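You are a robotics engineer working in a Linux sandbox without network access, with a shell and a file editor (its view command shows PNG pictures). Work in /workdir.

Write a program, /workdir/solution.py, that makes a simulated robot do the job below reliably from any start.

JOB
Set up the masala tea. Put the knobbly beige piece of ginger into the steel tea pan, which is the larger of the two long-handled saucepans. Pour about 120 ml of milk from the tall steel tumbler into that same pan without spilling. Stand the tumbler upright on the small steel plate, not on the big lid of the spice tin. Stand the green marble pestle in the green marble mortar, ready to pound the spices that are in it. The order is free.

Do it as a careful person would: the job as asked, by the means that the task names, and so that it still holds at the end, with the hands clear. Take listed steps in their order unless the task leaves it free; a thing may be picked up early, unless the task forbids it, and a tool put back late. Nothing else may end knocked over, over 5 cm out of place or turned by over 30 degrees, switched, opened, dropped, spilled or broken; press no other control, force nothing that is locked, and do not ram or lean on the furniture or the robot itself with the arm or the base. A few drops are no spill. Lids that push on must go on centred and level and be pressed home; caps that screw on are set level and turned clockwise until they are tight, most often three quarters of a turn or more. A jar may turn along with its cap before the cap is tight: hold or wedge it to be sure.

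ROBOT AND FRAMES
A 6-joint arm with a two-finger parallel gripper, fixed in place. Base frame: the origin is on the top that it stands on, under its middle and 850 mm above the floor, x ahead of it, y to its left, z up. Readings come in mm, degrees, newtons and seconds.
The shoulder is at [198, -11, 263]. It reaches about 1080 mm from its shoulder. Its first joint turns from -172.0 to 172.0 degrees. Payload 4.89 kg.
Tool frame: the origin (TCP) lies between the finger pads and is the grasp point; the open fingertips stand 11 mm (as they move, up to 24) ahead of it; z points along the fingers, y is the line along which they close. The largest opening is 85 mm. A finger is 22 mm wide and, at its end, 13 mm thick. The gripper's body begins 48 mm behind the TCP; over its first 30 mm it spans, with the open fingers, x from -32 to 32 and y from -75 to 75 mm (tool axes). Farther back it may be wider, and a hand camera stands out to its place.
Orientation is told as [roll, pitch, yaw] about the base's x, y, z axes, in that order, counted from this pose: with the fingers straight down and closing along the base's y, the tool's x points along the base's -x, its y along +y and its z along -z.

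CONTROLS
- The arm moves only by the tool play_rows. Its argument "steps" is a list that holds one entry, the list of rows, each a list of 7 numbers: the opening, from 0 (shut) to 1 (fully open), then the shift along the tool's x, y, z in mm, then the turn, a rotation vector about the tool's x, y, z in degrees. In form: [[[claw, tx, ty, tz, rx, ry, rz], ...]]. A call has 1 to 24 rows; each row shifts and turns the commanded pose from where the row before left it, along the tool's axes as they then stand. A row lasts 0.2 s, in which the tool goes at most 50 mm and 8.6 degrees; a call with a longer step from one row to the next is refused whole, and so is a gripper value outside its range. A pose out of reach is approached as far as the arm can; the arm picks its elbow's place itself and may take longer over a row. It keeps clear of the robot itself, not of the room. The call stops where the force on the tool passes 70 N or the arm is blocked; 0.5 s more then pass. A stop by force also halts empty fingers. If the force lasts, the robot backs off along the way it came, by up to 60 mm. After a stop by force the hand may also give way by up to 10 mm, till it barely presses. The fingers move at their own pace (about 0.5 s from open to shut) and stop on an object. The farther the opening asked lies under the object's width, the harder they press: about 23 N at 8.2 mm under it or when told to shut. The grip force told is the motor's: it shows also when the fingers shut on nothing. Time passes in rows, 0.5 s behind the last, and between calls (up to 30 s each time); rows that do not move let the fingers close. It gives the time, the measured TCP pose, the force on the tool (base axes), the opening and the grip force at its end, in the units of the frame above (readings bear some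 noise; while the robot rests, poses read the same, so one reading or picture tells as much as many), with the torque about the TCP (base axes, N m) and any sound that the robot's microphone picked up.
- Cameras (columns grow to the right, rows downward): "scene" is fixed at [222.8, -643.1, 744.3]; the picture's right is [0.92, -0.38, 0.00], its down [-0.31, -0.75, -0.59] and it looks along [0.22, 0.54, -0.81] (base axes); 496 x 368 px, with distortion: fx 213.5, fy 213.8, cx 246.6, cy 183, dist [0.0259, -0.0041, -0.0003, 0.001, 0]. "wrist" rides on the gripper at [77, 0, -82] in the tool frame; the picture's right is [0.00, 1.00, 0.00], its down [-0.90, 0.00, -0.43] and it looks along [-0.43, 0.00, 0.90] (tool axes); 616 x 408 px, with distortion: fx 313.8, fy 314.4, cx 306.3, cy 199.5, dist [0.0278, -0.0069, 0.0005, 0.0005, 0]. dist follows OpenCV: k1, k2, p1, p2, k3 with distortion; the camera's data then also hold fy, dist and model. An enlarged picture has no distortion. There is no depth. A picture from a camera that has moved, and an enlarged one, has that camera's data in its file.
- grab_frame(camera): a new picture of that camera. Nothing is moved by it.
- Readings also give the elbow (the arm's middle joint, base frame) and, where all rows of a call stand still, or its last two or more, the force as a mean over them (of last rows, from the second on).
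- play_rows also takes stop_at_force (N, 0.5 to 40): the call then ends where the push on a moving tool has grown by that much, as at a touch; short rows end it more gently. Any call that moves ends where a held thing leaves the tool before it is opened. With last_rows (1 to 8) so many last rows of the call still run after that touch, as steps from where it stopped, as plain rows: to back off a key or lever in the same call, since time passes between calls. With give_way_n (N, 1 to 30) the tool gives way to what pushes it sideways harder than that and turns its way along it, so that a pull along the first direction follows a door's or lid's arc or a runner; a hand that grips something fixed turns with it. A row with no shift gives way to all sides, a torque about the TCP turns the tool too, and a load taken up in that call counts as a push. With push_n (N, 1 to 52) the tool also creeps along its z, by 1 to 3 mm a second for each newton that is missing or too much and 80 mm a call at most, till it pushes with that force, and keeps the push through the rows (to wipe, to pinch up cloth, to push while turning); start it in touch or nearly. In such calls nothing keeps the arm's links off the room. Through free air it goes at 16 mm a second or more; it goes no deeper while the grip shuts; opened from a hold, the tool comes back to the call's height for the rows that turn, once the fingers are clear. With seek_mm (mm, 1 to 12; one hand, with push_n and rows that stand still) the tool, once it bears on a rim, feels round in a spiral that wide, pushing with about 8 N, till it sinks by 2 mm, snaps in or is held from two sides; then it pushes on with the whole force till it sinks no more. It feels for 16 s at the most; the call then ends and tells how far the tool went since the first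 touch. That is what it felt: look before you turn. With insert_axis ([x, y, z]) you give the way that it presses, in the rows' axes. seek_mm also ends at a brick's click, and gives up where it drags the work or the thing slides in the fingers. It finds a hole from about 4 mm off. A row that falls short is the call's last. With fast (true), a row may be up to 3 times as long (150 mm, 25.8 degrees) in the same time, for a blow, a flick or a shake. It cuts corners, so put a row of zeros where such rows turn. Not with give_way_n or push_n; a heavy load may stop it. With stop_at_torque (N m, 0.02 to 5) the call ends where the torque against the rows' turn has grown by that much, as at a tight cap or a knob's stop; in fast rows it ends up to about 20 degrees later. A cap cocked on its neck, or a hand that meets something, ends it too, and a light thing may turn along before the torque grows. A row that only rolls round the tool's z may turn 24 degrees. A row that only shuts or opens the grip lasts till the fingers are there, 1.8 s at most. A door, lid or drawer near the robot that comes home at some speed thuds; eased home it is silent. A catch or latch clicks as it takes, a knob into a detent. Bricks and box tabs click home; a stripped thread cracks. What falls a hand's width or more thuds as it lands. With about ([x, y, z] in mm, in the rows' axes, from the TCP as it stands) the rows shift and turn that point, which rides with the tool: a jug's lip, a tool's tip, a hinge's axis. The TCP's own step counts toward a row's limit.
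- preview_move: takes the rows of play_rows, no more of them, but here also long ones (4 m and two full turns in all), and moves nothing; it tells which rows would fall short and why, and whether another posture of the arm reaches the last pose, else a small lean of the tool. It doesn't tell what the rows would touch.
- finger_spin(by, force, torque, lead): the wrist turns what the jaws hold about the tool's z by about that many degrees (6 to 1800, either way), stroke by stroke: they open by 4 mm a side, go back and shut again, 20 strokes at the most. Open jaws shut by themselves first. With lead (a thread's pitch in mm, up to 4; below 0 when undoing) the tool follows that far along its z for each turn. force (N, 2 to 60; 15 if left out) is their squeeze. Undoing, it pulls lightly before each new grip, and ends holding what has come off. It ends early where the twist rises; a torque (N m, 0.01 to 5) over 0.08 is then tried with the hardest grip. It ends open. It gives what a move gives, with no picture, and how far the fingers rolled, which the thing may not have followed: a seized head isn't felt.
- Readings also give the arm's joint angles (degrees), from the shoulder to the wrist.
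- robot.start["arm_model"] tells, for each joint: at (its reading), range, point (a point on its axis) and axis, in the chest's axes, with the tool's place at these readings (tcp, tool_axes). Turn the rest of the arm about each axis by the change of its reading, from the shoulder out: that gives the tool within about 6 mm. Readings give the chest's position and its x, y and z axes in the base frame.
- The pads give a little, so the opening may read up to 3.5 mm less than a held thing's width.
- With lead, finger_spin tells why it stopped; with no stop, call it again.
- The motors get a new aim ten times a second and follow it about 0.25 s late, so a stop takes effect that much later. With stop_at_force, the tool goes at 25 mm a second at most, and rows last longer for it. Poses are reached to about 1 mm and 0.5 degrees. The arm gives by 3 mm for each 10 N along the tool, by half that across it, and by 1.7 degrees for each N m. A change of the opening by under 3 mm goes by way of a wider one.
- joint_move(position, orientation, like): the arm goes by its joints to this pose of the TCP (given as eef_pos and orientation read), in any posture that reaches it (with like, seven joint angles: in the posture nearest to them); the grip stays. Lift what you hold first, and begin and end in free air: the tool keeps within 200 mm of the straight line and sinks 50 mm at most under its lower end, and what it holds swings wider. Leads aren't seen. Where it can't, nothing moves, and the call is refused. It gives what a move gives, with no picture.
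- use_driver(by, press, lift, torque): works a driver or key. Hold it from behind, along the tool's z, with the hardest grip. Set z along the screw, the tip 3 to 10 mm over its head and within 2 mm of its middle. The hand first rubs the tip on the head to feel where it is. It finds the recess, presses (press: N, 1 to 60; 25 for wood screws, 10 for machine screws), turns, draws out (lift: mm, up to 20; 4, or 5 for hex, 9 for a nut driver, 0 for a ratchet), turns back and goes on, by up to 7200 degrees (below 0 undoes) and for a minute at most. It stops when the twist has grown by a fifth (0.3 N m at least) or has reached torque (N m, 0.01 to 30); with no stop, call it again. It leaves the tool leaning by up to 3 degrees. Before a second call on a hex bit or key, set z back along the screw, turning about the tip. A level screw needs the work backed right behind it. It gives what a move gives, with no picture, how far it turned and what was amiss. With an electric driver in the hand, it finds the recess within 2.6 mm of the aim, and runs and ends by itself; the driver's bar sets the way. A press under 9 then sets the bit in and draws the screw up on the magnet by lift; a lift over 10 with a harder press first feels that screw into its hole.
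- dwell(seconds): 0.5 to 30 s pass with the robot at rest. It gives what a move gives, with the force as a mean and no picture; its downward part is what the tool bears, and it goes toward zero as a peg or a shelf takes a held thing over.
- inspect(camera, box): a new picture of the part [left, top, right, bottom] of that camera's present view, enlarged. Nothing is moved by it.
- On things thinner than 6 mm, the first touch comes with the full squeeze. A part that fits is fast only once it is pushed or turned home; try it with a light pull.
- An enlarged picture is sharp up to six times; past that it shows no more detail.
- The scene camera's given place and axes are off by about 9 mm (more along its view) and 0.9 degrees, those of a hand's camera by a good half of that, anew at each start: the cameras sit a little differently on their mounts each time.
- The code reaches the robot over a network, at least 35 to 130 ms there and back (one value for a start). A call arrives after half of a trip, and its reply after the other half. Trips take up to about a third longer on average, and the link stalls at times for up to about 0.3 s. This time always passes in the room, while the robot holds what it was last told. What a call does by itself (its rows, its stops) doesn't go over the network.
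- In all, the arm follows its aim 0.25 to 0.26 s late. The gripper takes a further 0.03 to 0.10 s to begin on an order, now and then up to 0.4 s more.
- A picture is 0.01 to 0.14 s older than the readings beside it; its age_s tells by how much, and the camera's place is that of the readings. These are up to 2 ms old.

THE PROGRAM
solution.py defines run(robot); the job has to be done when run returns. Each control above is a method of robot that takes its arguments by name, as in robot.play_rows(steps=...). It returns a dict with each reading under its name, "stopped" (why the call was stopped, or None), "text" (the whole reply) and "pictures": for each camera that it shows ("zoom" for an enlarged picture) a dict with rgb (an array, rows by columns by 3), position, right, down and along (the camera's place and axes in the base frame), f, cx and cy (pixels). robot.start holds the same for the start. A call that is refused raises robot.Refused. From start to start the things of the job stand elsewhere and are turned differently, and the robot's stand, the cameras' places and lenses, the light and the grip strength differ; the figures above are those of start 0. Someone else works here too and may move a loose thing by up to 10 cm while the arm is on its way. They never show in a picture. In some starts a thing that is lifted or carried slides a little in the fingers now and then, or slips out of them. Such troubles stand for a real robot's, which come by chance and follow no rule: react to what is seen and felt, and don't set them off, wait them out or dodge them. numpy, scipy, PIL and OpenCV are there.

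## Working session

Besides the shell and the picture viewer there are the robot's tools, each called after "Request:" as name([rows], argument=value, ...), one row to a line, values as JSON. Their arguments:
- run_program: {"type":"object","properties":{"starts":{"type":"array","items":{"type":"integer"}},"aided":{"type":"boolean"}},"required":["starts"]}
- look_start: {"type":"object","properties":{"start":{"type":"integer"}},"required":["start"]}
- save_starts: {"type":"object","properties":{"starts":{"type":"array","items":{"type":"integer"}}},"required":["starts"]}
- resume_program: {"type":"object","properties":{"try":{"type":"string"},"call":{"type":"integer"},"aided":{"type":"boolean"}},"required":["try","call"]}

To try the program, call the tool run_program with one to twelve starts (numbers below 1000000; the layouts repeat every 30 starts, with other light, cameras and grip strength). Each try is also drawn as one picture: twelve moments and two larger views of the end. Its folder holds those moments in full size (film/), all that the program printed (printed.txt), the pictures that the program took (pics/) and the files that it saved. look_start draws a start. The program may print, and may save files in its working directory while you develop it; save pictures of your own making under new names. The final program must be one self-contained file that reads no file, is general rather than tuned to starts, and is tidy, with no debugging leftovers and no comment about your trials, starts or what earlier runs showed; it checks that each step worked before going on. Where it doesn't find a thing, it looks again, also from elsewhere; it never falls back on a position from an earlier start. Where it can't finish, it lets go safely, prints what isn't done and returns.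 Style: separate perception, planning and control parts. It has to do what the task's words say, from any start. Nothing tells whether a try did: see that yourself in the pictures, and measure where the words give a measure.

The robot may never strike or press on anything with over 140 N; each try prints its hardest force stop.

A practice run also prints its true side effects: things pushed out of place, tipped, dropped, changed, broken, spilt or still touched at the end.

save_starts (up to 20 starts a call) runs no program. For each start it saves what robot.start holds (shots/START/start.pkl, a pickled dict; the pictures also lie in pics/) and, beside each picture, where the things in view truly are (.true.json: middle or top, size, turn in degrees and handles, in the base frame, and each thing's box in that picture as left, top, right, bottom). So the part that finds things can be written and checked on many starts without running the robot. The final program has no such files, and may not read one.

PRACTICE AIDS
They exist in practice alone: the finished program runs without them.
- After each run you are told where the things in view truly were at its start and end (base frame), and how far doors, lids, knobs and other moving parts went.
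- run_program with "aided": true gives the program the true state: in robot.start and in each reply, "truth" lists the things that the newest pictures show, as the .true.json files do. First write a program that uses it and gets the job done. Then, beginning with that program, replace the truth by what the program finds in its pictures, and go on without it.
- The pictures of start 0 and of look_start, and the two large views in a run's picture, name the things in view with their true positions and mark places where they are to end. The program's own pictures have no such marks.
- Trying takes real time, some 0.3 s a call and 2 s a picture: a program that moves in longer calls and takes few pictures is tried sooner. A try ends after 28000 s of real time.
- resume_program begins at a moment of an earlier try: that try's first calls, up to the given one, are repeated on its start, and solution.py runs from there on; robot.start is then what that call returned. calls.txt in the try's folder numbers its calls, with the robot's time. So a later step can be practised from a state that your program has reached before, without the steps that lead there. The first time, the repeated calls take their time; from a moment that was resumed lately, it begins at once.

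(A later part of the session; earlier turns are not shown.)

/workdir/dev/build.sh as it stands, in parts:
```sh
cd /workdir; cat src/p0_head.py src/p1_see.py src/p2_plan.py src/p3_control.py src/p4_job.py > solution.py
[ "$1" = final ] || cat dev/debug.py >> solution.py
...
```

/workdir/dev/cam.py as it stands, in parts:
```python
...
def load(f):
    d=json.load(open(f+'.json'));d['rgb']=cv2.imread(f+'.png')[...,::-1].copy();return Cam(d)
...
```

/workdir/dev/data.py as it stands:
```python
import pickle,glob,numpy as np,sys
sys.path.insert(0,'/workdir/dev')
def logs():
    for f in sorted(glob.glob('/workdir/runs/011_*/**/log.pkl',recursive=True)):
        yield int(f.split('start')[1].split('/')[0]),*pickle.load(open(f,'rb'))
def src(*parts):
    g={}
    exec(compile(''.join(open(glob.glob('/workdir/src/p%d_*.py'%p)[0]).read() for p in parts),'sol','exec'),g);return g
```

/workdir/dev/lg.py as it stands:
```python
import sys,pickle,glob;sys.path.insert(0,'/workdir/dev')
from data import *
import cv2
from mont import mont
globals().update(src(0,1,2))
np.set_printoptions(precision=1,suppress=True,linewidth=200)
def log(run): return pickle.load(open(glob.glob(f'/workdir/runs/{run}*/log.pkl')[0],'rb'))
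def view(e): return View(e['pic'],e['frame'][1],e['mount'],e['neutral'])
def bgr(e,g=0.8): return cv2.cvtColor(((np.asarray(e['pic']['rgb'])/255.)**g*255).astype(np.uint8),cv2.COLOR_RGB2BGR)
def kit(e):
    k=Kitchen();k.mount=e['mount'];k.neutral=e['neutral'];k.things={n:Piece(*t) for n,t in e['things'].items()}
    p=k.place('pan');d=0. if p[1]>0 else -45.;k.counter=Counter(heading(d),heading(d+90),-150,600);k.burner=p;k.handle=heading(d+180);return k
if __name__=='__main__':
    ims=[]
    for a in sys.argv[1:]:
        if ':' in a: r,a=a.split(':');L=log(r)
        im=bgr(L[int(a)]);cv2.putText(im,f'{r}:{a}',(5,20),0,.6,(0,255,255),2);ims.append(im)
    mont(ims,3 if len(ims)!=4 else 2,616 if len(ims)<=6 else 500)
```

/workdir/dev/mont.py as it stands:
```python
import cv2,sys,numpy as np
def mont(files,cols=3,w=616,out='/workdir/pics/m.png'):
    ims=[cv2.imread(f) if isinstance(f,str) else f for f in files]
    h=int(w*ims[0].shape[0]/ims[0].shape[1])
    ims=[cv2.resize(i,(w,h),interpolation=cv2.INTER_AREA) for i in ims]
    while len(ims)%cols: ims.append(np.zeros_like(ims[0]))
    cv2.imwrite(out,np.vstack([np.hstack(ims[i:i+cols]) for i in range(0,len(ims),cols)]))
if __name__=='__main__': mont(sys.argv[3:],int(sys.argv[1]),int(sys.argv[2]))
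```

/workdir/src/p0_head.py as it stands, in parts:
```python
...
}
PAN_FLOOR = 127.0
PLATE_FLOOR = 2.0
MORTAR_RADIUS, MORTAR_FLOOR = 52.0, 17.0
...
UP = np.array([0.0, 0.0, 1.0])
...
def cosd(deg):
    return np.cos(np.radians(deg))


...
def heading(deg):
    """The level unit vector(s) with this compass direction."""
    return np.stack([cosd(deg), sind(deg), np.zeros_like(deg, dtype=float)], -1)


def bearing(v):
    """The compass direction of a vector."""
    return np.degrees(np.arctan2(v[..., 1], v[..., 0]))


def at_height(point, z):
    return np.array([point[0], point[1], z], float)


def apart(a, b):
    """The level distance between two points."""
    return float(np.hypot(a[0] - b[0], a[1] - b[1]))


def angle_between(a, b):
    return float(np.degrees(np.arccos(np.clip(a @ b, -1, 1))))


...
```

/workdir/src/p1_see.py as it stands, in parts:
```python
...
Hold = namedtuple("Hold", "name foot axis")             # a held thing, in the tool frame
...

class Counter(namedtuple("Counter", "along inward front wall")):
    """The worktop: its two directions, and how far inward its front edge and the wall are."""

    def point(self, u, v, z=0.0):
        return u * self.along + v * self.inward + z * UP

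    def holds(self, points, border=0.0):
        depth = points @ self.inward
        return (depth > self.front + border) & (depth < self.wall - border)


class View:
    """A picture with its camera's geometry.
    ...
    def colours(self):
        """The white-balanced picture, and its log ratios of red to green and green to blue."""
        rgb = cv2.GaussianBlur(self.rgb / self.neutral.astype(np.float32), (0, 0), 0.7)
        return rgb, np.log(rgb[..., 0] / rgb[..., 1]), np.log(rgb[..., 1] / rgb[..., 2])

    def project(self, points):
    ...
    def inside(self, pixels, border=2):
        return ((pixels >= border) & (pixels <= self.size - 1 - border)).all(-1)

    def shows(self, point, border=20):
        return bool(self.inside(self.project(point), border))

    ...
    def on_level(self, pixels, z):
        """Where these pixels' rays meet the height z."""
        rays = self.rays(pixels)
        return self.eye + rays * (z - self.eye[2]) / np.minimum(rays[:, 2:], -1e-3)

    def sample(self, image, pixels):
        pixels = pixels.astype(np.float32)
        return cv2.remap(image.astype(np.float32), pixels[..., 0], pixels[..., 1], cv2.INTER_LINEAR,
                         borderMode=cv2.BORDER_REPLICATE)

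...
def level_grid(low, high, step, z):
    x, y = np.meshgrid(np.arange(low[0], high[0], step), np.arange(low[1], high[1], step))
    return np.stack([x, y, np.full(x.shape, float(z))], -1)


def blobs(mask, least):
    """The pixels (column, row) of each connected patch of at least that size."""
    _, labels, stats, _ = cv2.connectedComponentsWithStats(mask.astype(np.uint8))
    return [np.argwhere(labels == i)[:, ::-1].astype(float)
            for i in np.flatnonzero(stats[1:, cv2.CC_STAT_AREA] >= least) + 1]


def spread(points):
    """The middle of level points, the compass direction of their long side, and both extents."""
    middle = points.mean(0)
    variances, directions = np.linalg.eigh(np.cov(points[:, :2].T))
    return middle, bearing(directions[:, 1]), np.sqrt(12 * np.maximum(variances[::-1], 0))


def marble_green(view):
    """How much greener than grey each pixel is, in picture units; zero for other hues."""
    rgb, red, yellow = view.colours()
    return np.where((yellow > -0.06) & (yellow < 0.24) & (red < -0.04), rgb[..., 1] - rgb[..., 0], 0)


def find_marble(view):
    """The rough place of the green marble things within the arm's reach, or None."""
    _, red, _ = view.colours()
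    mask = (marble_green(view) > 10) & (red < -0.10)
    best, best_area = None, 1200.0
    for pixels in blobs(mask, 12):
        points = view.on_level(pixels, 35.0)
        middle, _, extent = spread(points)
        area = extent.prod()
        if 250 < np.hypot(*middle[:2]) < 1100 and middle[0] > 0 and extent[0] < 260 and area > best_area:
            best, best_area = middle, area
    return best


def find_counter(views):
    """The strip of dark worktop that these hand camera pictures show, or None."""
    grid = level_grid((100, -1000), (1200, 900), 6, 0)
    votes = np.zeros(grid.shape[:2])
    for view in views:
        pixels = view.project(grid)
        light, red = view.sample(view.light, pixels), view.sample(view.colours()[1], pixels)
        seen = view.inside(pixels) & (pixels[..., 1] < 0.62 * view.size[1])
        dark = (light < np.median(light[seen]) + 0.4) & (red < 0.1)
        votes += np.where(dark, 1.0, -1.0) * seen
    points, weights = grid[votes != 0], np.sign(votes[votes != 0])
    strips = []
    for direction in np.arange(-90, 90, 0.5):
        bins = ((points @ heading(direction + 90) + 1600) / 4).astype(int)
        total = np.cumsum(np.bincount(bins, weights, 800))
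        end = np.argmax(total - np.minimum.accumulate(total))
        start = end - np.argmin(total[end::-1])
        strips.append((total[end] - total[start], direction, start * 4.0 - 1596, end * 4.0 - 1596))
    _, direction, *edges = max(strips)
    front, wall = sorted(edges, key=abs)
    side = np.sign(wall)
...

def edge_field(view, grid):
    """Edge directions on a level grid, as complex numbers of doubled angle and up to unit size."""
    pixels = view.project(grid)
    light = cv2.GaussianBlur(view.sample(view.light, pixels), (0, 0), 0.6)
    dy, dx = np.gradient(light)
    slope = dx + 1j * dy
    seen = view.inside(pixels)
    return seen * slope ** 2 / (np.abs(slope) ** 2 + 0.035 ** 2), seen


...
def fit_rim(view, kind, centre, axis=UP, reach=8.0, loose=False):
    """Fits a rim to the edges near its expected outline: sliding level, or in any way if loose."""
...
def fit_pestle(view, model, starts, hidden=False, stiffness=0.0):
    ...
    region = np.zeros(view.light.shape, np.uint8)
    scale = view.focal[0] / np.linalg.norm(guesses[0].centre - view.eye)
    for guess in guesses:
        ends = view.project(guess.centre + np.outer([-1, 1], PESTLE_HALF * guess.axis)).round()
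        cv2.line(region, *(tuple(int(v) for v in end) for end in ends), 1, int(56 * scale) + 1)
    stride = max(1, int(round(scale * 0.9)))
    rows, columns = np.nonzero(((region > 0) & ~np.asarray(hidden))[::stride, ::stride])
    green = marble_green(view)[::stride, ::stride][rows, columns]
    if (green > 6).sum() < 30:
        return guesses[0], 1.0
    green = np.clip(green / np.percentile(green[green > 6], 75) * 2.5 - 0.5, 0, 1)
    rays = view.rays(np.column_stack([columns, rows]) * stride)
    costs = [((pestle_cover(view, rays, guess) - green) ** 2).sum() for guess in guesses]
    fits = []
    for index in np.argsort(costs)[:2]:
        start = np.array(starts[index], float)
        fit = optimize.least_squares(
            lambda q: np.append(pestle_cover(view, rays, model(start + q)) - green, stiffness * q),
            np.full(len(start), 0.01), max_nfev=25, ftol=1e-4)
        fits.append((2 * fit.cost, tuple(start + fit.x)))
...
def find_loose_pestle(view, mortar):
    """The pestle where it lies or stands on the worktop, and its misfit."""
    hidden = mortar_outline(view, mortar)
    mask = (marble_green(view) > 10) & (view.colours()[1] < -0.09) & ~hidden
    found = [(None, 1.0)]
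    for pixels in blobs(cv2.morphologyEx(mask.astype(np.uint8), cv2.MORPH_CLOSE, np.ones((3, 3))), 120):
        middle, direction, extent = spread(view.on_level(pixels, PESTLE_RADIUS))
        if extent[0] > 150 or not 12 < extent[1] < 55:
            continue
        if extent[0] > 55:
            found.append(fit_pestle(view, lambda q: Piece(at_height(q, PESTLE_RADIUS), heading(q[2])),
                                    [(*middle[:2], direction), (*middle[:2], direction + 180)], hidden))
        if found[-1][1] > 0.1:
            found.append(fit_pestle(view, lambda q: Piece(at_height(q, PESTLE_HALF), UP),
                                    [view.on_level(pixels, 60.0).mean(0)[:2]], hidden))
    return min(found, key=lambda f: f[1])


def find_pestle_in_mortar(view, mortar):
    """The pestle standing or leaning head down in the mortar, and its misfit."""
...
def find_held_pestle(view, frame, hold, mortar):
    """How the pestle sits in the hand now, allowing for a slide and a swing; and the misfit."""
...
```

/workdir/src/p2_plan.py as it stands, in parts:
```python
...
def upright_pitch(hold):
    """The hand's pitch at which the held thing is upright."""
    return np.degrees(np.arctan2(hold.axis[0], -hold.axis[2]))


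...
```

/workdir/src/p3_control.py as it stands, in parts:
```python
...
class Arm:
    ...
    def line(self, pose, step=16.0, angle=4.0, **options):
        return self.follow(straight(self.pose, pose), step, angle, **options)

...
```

View /workdir/pics/m.png

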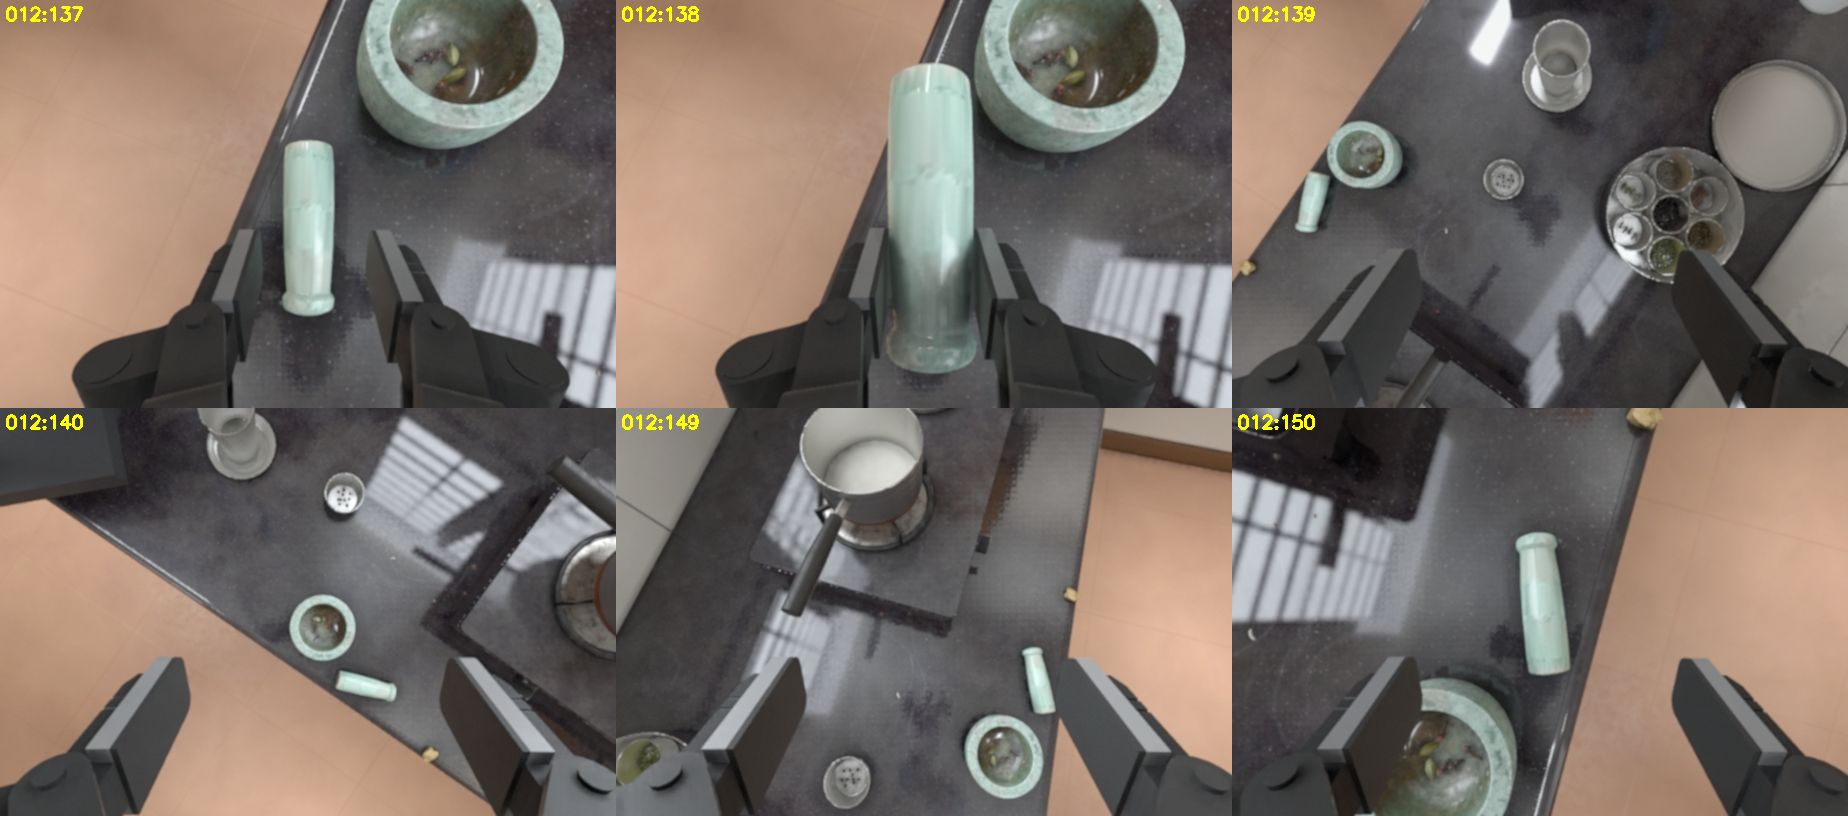

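```bash
cd /workdir; cat > /tmp/t3.py <<'E'
import sys;sys.path.insert(0,'/workdir/dev')
from lg import *
L=log('012')
ims=[]
def g2(v,scale):
    g=marble_green(v)
    size=2*int(3*scale)+1
    g=ndimage.grey_closing(g,size=(size,size))
    level=ndimage.maximum_filter(cv2.GaussianBlur(g,(0,0),1.0),7)
    return np.clip(g/np.maximum(level,6)*2.5-0.6,0,1)
for i in (138,145,137):
    v=view(L[i]);g=marble_green(v)
    ims.append(np.hstack([np.clip(g*6,0,255),np.clip(-v.colours()[1]*1200,0,255),g2(v,2.7 if i!=137 else 1.6)*255]))
cv2.imwrite('pics/m.png',np.vstack(ims).astype(np.uint8))
E
python3 /tmp/t3.py; ls runs/00[6-9]*/pics runs/010*/pics | head -120
```

```text
runs/006_start0/pics:
000_scene.json
000_scene.png
000_wrist.json
000_wrist.png
005_wrist.json
005_wrist.png
010_wrist.json
010_wrist.png
012_wrist.json
012_wrist.png
017_wrist.json
017_wrist.png
023_wrist.json
023_wrist.png
025_wrist.json
025_wrist.png
031_wrist.json
031_wrist.png
037_wrist.json
037_wrist.png
042_wrist.json
042_wrist.png
047_wrist.json
047_wrist.png
052_wrist.json
052_wrist.png
057_wrist.json
057_wrist.png
062_wrist.json
062_wrist.png
067_wrist.json
067_wrist.png
071_zoom.json
071_zoom.png
075_wrist.json
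075_wrist.png

runs/007_start0/pics:
024_wrist.json
024_wrist.png
032_wrist.json
032_wrist.png
038_zoom.json
038_zoom.png
040_wrist.json
040_wrist.png
041_zoom.json
041_zoom.png

runs/008_start0/pics:
000_scene.json
000_scene.png
000_wrist.json
000_wrist.png
005_wrist.json
005_wrist.png
009_wrist.json
009_wrist.png
013_wrist.json
013_wrist.png
016_wrist.json
016_wrist.png
017_zoom.json
017_zoom.png
020_wrist.json
020_wrist.png
024_wrist.json
024_wrist.png
028_wrist.json
028_wrist.png
030_wrist.json
030_wrist.png
034_wrist.json
034_wrist.png
035_scene.json
035_scene.png
037_wrist.json
037_wrist.png
039_wrist.json
039_wrist.png
042_wrist.json
042_wrist.png
046_wrist.json
046_wrist.png
047_zoom.json
047_zoom.png

runs/009_start0/pics:
039_wrist.json
039_wrist.png
042_wrist.json
042_wrist.png
046_wrist.json
046_wrist.png
049_wrist.json
049_wrist.png
053_wrist.json
053_wrist.png
056_wrist.json
056_wrist.png
059_wrist.json
059_wrist.png
063_wrist.json
063_wrist.png
066_wrist.json
066_wrist.png
070_wrist.json
070_wrist.png
074_wrist.json
074_wrist.png

runs/010_start12/pics:
000_scene.json
000_scene.png
000_wrist.json
000_wrist.png
003_wrist.json
003_wrist.png
007_wrist.json
```

View /workdir/pics/m.png

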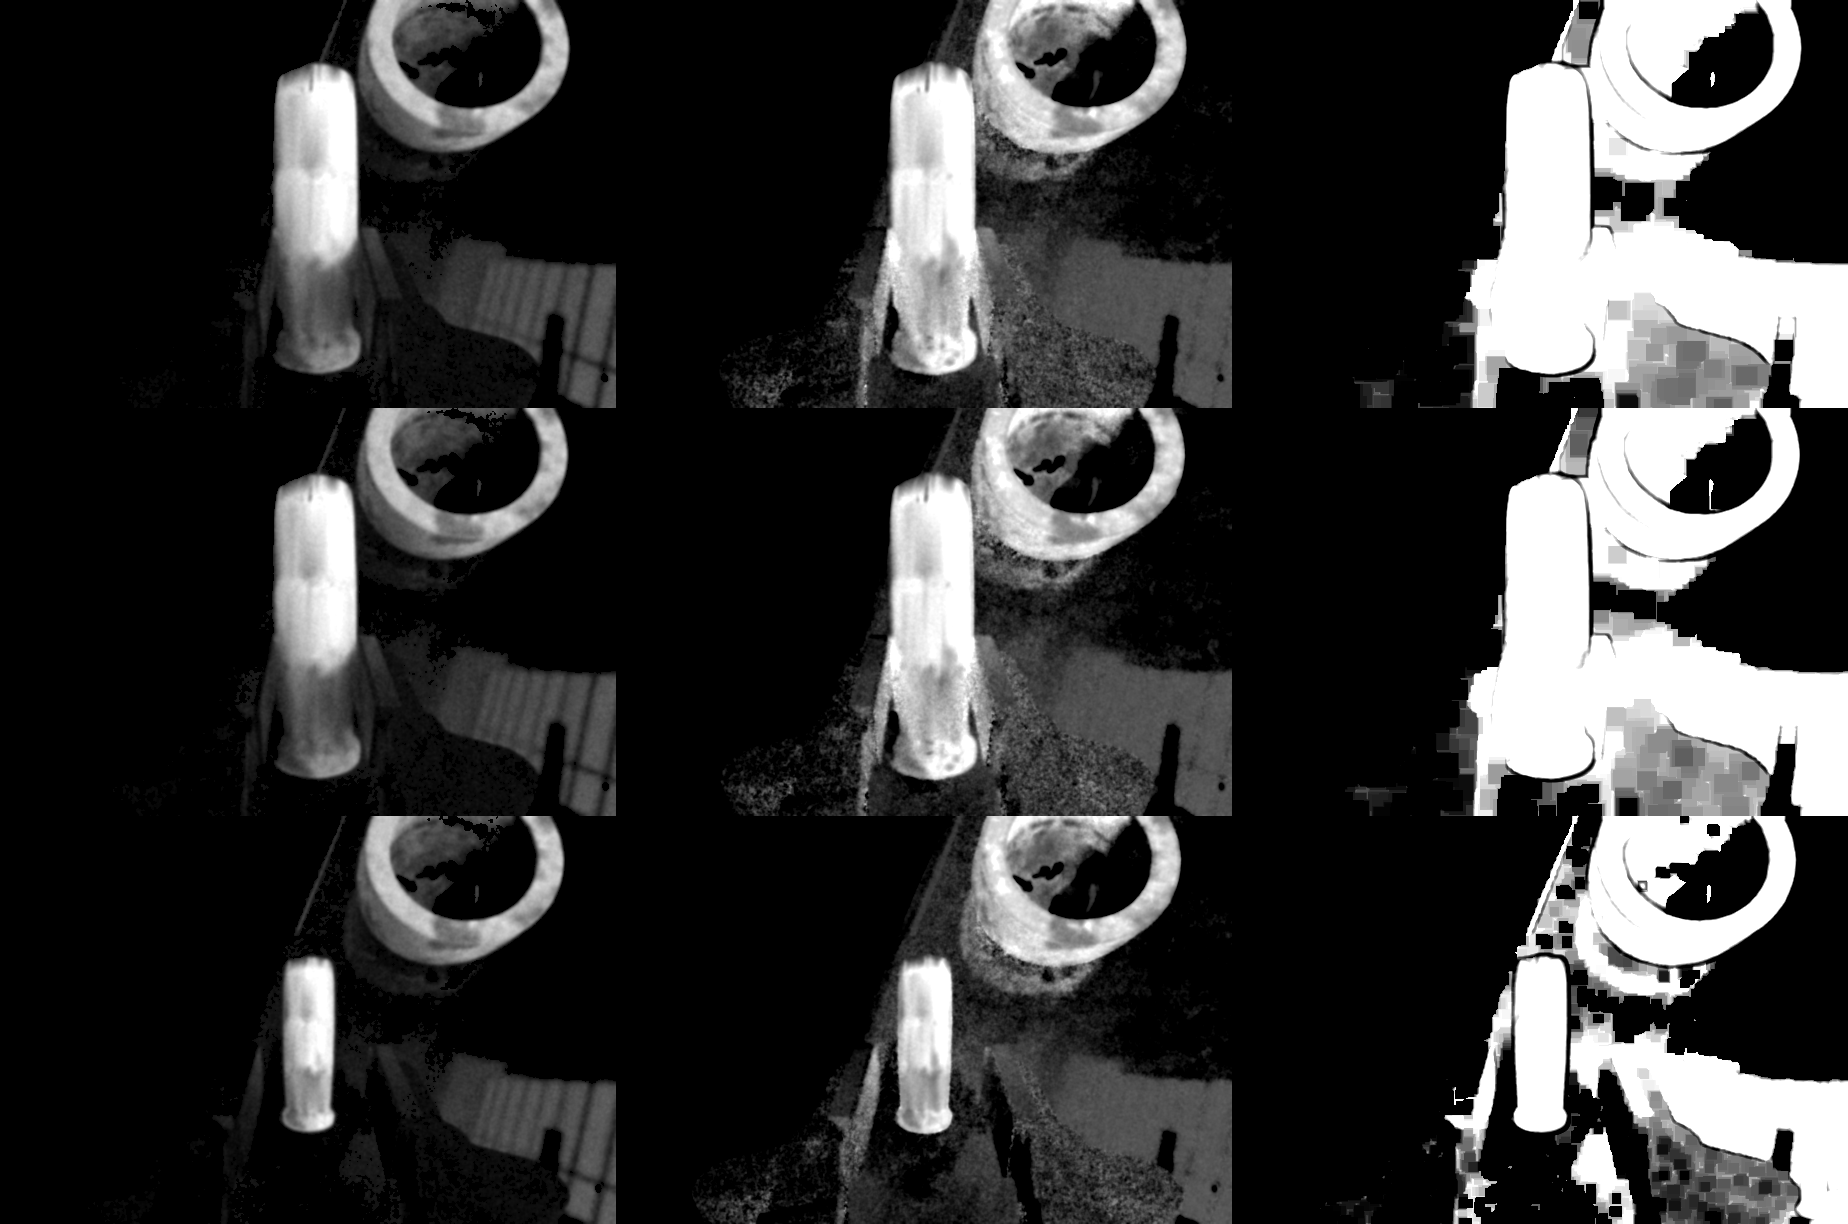

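```bash
cd /workdir; python3 - <<'E'
import re
p='src/p1_see.py';s=open(p).read()
a=s.index('def marble_green');b=s.index('def edge_field')
s=s[:a]+'''def marble_green(view):
    """How much greener than grey each pixel is, in light or shade; zero for other hues."""
    rgb, _, yellow = view.colours()
    return np.where((yellow > -0.06) & (yellow < 0.24), (rgb[..., 1] - rgb[..., 0]) / (rgb[..., 1] + 30), 0)


def find_marble(view):
    """The rough place of the green marble things within the arm's reach, or None."""
    best, best_area = None, 1200.0
    for pixels in blobs(marble_green(view) > 0.085, 12):
        points = view.on_level(pixels, 35.0)
        middle, _, extent = spread(points)
        area = extent.prod()
        if 250 < np.hypot(*middle[:2]) < 1100 and middle[0] > 0 and extent[0] < 260 and area > best_area:
            best, best_area = middle, area
    return best


def find_counter(views):
    """The worktop, from its long straight front edge against the reddish floor; or None."""
    grid = level_grid((100, -1000), (1200, 900), 3, 0)
    points, normals = [], []
    for view in views:
        pixels = view.project(grid)
        floor = (view.sample(view.colours()[1], pixels) > 0.15).astype(np.float32)
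        dy, dx = np.gradient(cv2.GaussianBlur(floor, (0, 0), 1.2))
        edge = view.inside(pixels, 8) & (np.hypot(dx, dy) > 0.24)
        points.append(grid[edge])
        normals.append(-heading(np.degrees(np.arctan2(dy[edge], dx[edge]))))
    points, normals = np.vstack(points), np.vstack(normals)
    on_edge = np.zeros(len(points), bool)
    for inward in heading(np.arange(0.0, 360.0, 1.0)):
        facing, depth = normals @ inward > 0.95, points @ inward
        counts, depths = np.histogram(depth[facing], np.arange(-1000, 0, 5))
        near = facing & (np.abs(depth - depths[np.argmax(np.convolve(counts, [1, 1, 1], "same"))] - 2.5) < 12)
        if near.sum() > on_edge.sum():
            on_edge = near
    if on_edge.sum() < 200:
        return None
    middle, direction, _ = spread(points[on_edge])
    along = heading(direction) * np.sign(cosd(direction))
    inward = np.cross(UP, along) * -np.sign(middle @ np.cross(UP, along))
    return Counter(along, inward, middle @ inward)


'''+s[b:]
s=s.replace('''class Counter(namedtuple("Counter", "along inward front wall")):
    """The worktop: its two directions, and how far inward its front edge and the wall are."""
''','''class Counter(namedtuple("Counter", "along inward front")):
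    """The worktop: its two directions, and how far inward its front edge is."""

    @property
    def wall(self):
        return self.front + WORKTOP_DEPTH
''')
s=s.replace('''    if (green > 6).sum() < 30:
        return guesses[0], 1.0
    green = np.clip(green / np.percentile(green[green > 6], 75) * 2.5 - 0.5, 0, 1)
''','''    if (green > 0.07).sum() < 30:
        return guesses[0], 1.0
    green = np.clip(green / np.percentile(green[green > 0.07], 75) * 3.0 - 1.05, 0, 1)
''')
s=s.replace('''    mask = (marble_green(view) > 10) & (view.colours()[1] < -0.09) & ~hidden
''','''    mask = (marble_green(view) > 0.08) & ~hidden
''')
open(p,'w').write(s)
p='src/p0_head.py';s=open(p).read()
s=s.replace('PLATE_FLOOR = 2.0','PLATE_FLOOR = 4.0').replace('PAN_FLOOR = 127.0','WORKTOP_DEPTH = 745.0\nPAN_FLOOR = 127.0')
open(p,'w').write(s)
E
sed -i 's/Counter(heading(d),heading(d+90),-150,600)/Counter(heading(d),heading(d+90),-150)/' dev/lg.py; grep -n "Counter(" dev/*.py; cat dev/t_see.py | head -20
cat > /tmp/t4.py <<'E'
import sys;sys.path.insert(0,'/workdir/dev')
from lg import *
import time
L=log('012')
for n in (2,6):
  for mt in (np.zeros(6),L[7]['mount']):
    t=time.time();c=find_counter([View(e['pic'],e['frame'][1],mt,L[7]['neutral']) for e in L[:n]]);print(n,bearing(c.along),bearing(c.inward),c.front,time.time()-t)
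for i in (138,145,152,159):
    e=L[i];h=Hold(*e['hold']);r,m=find_held_pestle(view(e),e['frame'],h,e['things']['mortar'][0]);print(h.foot,upright_pitch(h),r.foot,upright_pitch(r),m)
for i in (136,137,143,144,150,151,139,140,149):
    e=L[i];print(find_loose_pestle(view(e),e['things']['mortar'][0]))
for i in (5,97,135,137,139,140,149):
    e=L[i];print(find_pestle_in_mortar(view(e),L[137]['things']['mortar'][0]))
for f in sorted(glob.glob('shots/*/start.pkl'),key=lambda f:int(f.split('/')[1])):
    print(f.split('/')[1],find_marble(View(pickle.load(open(f,'rb'))['pictures']['scene'])),end=' | ')
E
python3 /tmp/t4.py
```

```text
dev/lg.py:12:    p=k.place('pan');d=0. if p[1]>0 else -45.;k.counter=Counter(heading(d),heading(d+90),-150);k.burner=p;k.handle=heading(d+180);return k
dev/t_plan.py:8:    k.counter=Counter(heading(d),heading(d+90),-150,600);k.burner=at_height(b,209);k.handle=heading(p['yaw'])
import sys,time;sys.path.insert(0,'/workdir/dev')
from data import *
globals().update(src(0,1))
np.set_printoptions(precision=1,suppress=True,linewidth=200)
import json
def hand_axes(d):
    M=np.array([d['right'],d['down'],d['along']]);C=np.array([[0,1,0],[-.9029,0,-.4299],[-.4299,0,.9029]]);return M.T@C
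if 'm' in sys.argv[1]:
  for i in range(30):
    s=pickle.load(open(f'/workdir/shots/{i}/start.pkl','rb'));T={x['name']:np.array(x['centre']) for x in json.load(open(f'/workdir/shots/{i}/pics/000_scene.true.json'))['things']}
    m=find_marble(View(s['pictures']['scene']));print(i,None if m is None else round(apart(m,T['marble mortar'])),end='; ')
  print()
N={'pan':'steel tea pan','tumbler':'tall steel tumbler','plate':'small steel plate','mortar':'marble mortar'}
if 's' in sys.argv[1]:
 for n,st,log in logs():
    t0=time.time()
    T={x['name']:x for x in st['truth']};tp={k:np.array(T[v]['centre']) for k,v in N.items()};tp['pan']=tp['pan']-78*heading(T[N['pan']]['yaw'])
    V=[View(d,hand_axes(d)) for t,d,_ in log];neu=np.median([v.neutral for v in V[:4]],0)
    for v in V: v.neutral=neu
    S=V[:4];print(n,find_counter(S),end=' ')
2 -44.94550033435701 45.05449966564299 -143.56767637780754 0.27202868461608887
2 -44.69074152532909 45.30925847467091 -149.1622977361808 0.2352609634399414
6 -45.22748832406881 44.77251167593119 -141.31184377683232 0.5392014980316162
6 -44.8026654803239 45.197334519676104 -147.3383048977308 0.5283546447753906
[55.6  0.5 52.4] -55.10000000000001 [55.7  0.5 52.8] -56.57973393671131 0.07844640518412288
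[54.7 -1.  54.4] -54.899202780549665 [54.2 -1.  56.6] -53.9010865644957 0.12837882093577907
[54.7 -0.4 52.8] -55.1 [54.8 -0.4 53.7] -55.87684242727884 0.09231100072473043
[54.9  0.7 53.8] -54.900969778173234 [55.1  0.7 53.2] -56.99598765645002 0.07411904613944964
(Piece(centre=array([ 461. , -599.4,   15.4]), axis=array([ 0.9, -0.4,  0. ])), np.float64(0.04752031000395262))
(Piece(centre=array([ 460. , -599.6,   15.4]), axis=array([ 0.9, -0.4,  0. ])), np.float64(0.03738138625523602))
(Piece(centre=array([ 460.1, -598.9,   15.4]), axis=array([ 0.9, -0.4,  0. ])), np.float64(0.04290706088087549))
(Piece(centre=array([ 459.2, -599.3,   15.4]), axis=array([ 0.9, -0.4,  0. ])), np.float64(0.0369670797904754))
(Piece(centre=array([ 460.8, -597.5,   15.4]), axis=array([ 0.9, -0.4,  0. ])), np.float64(0.04598354737656588))
(Piece(centre=array([ 459.8, -597.8,   15.4]), axis=array([ 0.9, -0.4,  0. ])), np.float64(0.037761153797624514))
(Piece(centre=array([ 462.2, -599.5,   15.4]), axis=array([ 0.9, -0.4,  0. ])), np.float64(0.07717321349875272))
(Piece(centre=array([ 462.7, -599.5,   15.4]), axis=array([ 0.9, -0.4,  0. ])), np.float64(0.10010542110679635))
(Piece(centre=array([ 462.1, -598.1,   15.4]), axis=array([ 0.9, -0.4,  0. ])), np.float64(0.0831868200603227))
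(Piece(centre=array([ 396. , -499.2,   70.4]), axis=array([-0.1,  0.3,  1. ])), np.float64(0.5872425791378447))
(Piece(centre=array([ 386.3, -513. ,   69.2]), axis=array([-0.4, -0.2,  0.9])), np.float64(0.8079997106902663))
(Piece(centre=array([ 386.7, -512.6,   69.4]), axis=array([-0.4, -0.2,  0.9])), np.float64(0.7988573790578247))
(Piece(centre=array([ 399.9, -511.7,   68.5]), axis=array([ 0.2, -0.5,  0.9])), np.float64(0.41560292412196265))
(Piece(centre=array([ 401.7, -498.8,   70. ]), axis=array([-0. ,  0.4,  0.9])), np.float64(1.7699520007597125))
(Piece(centre=array([ 394.6, -513.1,   69.4]), axis=array([ 0.1, -0. ,  1. ])), np.float64(1.4689169191803064))
(Piece(centre=array([ 396.8, -500. ,   70.3]), axis=array([-0.1,  0.3,  1. ])), np.float64(0.6298253284823602))
0 [ 411.4 -488.4   35. ] | 1 [ 468.9 -434.2   35. ] | 2 [ 446.5 -370.7   35. ] | 3 [ 501.4 -505.2   35. ] | 4 [ 718.8 -121.5   35. ] | 5 [ 500.4 -464.6   35. ] | 6 [712.8 -52.4  35. ] | 7 [ 503.6 -499.1   35. ] | 8 [ 519.7 -508.9   35. ] | 9 [ 373.6 -466.2   35. ] | 10 [664.   -4.5  35. ] | 11 [ 450.3 -460.9   35. ] | 12 [676.4  14.3  35. ] | 13 [ 368.1 -544.6   35. ] | 14 [ 419.5 -575.9   35. ] | 15 [ 493.3 -607.9   35. ] | 16 [ 513.1 -504.    35. ] | 17 [ 389.7 -518.3   35. ] | 18 [ 347.6 -508.4   35. ] | 19 [ 457.6 -421.1   35. ] | 20 [ 384.9 -516.1   35. ] | 21 [ 357.7 -411.7   35. ] | 22 [ 465.9 -586.5   35. ] | 23 [ 406.3 -538.4   35. ] | 24 [ 375.2 -519.4   35. ] | 25 [ 421.1 -550.8   35. ] | 26 [ 642.6 -121.3   35. ] | 27 [ 378.1 -536.6   35. ] | 28 [ 398.  -551.9   35. ] | 29 [ 409.8 -544.3   35. ] | 
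```

```bash
cd /workdir; sed -i 's/-150,600)/-150)/' dev/t_plan.py; cat > /tmp/t5.py <<'E'
import sys;sys.path.insert(0,'/workdir/dev')
from lg import *
import json
def hand_axes(d):
    M=np.array([d['right'],d['down'],d['along']]);C=np.array([[0,1,0],[-.9029,0,-.4299],[-.4299,0,.9029]]);return M.T@C
for n,st,lg_ in logs():
    V=[View(d,hand_axes(d)) for t,d,_ in lg_];neu=np.median([v.neutral for v in V[:4]],0)
    for v in V: v.neutral=neu
    T={x['name']:x for x in st['truth']}
    c=find_counter(V[:4]);c2=find_counter(V[:2])
    print(n,[(round(bearing(c.along),1),round(c.front)) if c else None for c in (c,c2)],end=' ')
    mo=np.array(T['marble mortar']['centre']);pe=np.array(T['marble pestle']['centre'])
    out=[]
    for v in V:
        if v.shows(pe,40):
            f=fit_rim(v,'mortar',at_height(mo,54),reach=12.)
            p,m=find_loose_pestle(v,f.centre);out.append(f'{m:.2f}/{apart(p.centre,pe):.0f}' if p else 'none')
    print(out)
ims=[]
for f in ['008_start0/pics/042_wrist','008_start0/pics/046_wrist','009_start0/pics/070_wrist','009_start0/pics/074_wrist']:
    d=json.load(open(f'runs/{f}.json'));d['rgb']=cv2.imread(f'runs/{f}.png')[...,::-1]
    v=View(d,hand_axes(d));fit=fit_rim(v,'mortar',np.array([403,-486,54.]),reach=10.)
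    p,m=find_pestle_in_mortar(v,fit.centre);print(f,fit,p,angle_between(p.axis,UP),m)
    im=cv2.imread(f'runs/{f}.png');e=v.project(p.centre+np.outer([-1,1],50.5*p.axis)).astype(int);cv2.line(im,tuple(map(int,e[0])),tuple(map(int,e[1])),(0,0,255),1);ims.append(im)
mont(ims,2,616)
E
python3 /tmp/t5.py
```

```text
31 [(np.float64(-45.2), -147), (np.float64(-44.7), -150)] ['0.04/13', '0.05/6', '0.06/9', '0.04/5']
34 [(np.float64(0.2), -148), (np.float64(0.1), -148)] ['none', '0.11/6', '0.06/2', '0.10/4', '0.04/2']
35 [(np.float64(-44.9), -145), (np.float64(-44.6), -146)] ['0.05/2', '0.06/2', '0.06/2', '0.03/1']
37 [(np.float64(-45.6), -136), (np.float64(-45.8), -133)] ['0.14/24', '0.09/4', '0.06/5', '0.04/4', '0.03/7', '0.03/4']
40 [(np.float64(0.6), -146), (np.float64(0.4), -142)] ['0.15/5', '0.11/7', '0.07/10', '0.09/14', '0.03/9']
42 [(np.float64(0.3), -147), (np.float64(0.4), -146)] ['0.05/10', '0.05/6', '0.03/6', '0.03/5', '0.04/5']
45 [(np.float64(-45.3), -139), (np.float64(-44.1), -147)] ['0.15/4', '0.11/11', '0.13/11', '0.05/8']
51 [(np.float64(-45.5), -147), (np.float64(-44.4), -153)] ['0.80/339', '0.11/15', '0.07/13', '0.11/10', '0.05/11']
56 [(np.float64(0.4), -141), (np.float64(-0.3), -131)] ['0.05/13', '0.06/13', '0.03/16', '0.05/9', '0.08/7']
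57 [(np.float64(-45.2), -144), (np.float64(-44.8), -145)] ['0.30/291', '0.07/2', '0.05/6', '0.08/9', '0.02/5']
008_start0/pics/042_wrist Fit(centre=array([ 409.3, -486.1,   54. ]), axis=array([0., 0., 1.]), support=np.float64(0.75)) Piece(centre=array([ 428.8, -464.6,   62.5]), axis=array([0.4, 0.6, 0.7])) 47.344395332926645 1.0816382090838546
008_start0/pics/046_wrist Fit(centre=array([ 407.5, -488.4,   54. ]), axis=array([0., 0., 1.]), support=np.float64(0.7604166666666666)) Piece(centre=array([ 415.2, -481.2,   68.6]), axis=array([-0.,  0.,  1.])) 0.32331947197911987 0.5774640559350748
009_start0/pics/070_wrist Fit(centre=array([ 411.2, -484.1,   54. ]), axis=array([0., 0., 1.]), support=np.float64(0.7916666666666666)) Piece(centre=array([ 410.3, -485.4,   69.7]), axis=array([0.1, 0.1, 1. ])) 6.1493722613658806 0.3117017627003376
009_start0/pics/074_wrist Fit(centre=array([ 408.4, -487.2,   54. ]), axis=array([0., 0., 1.]), support=np.float64(0.7916666666666666)) Piece(centre=array([ 408.1, -487.4,   68.8]), axis=array([0., 0., 1.])) 1.4183487138390094 0.11014466588518748
```

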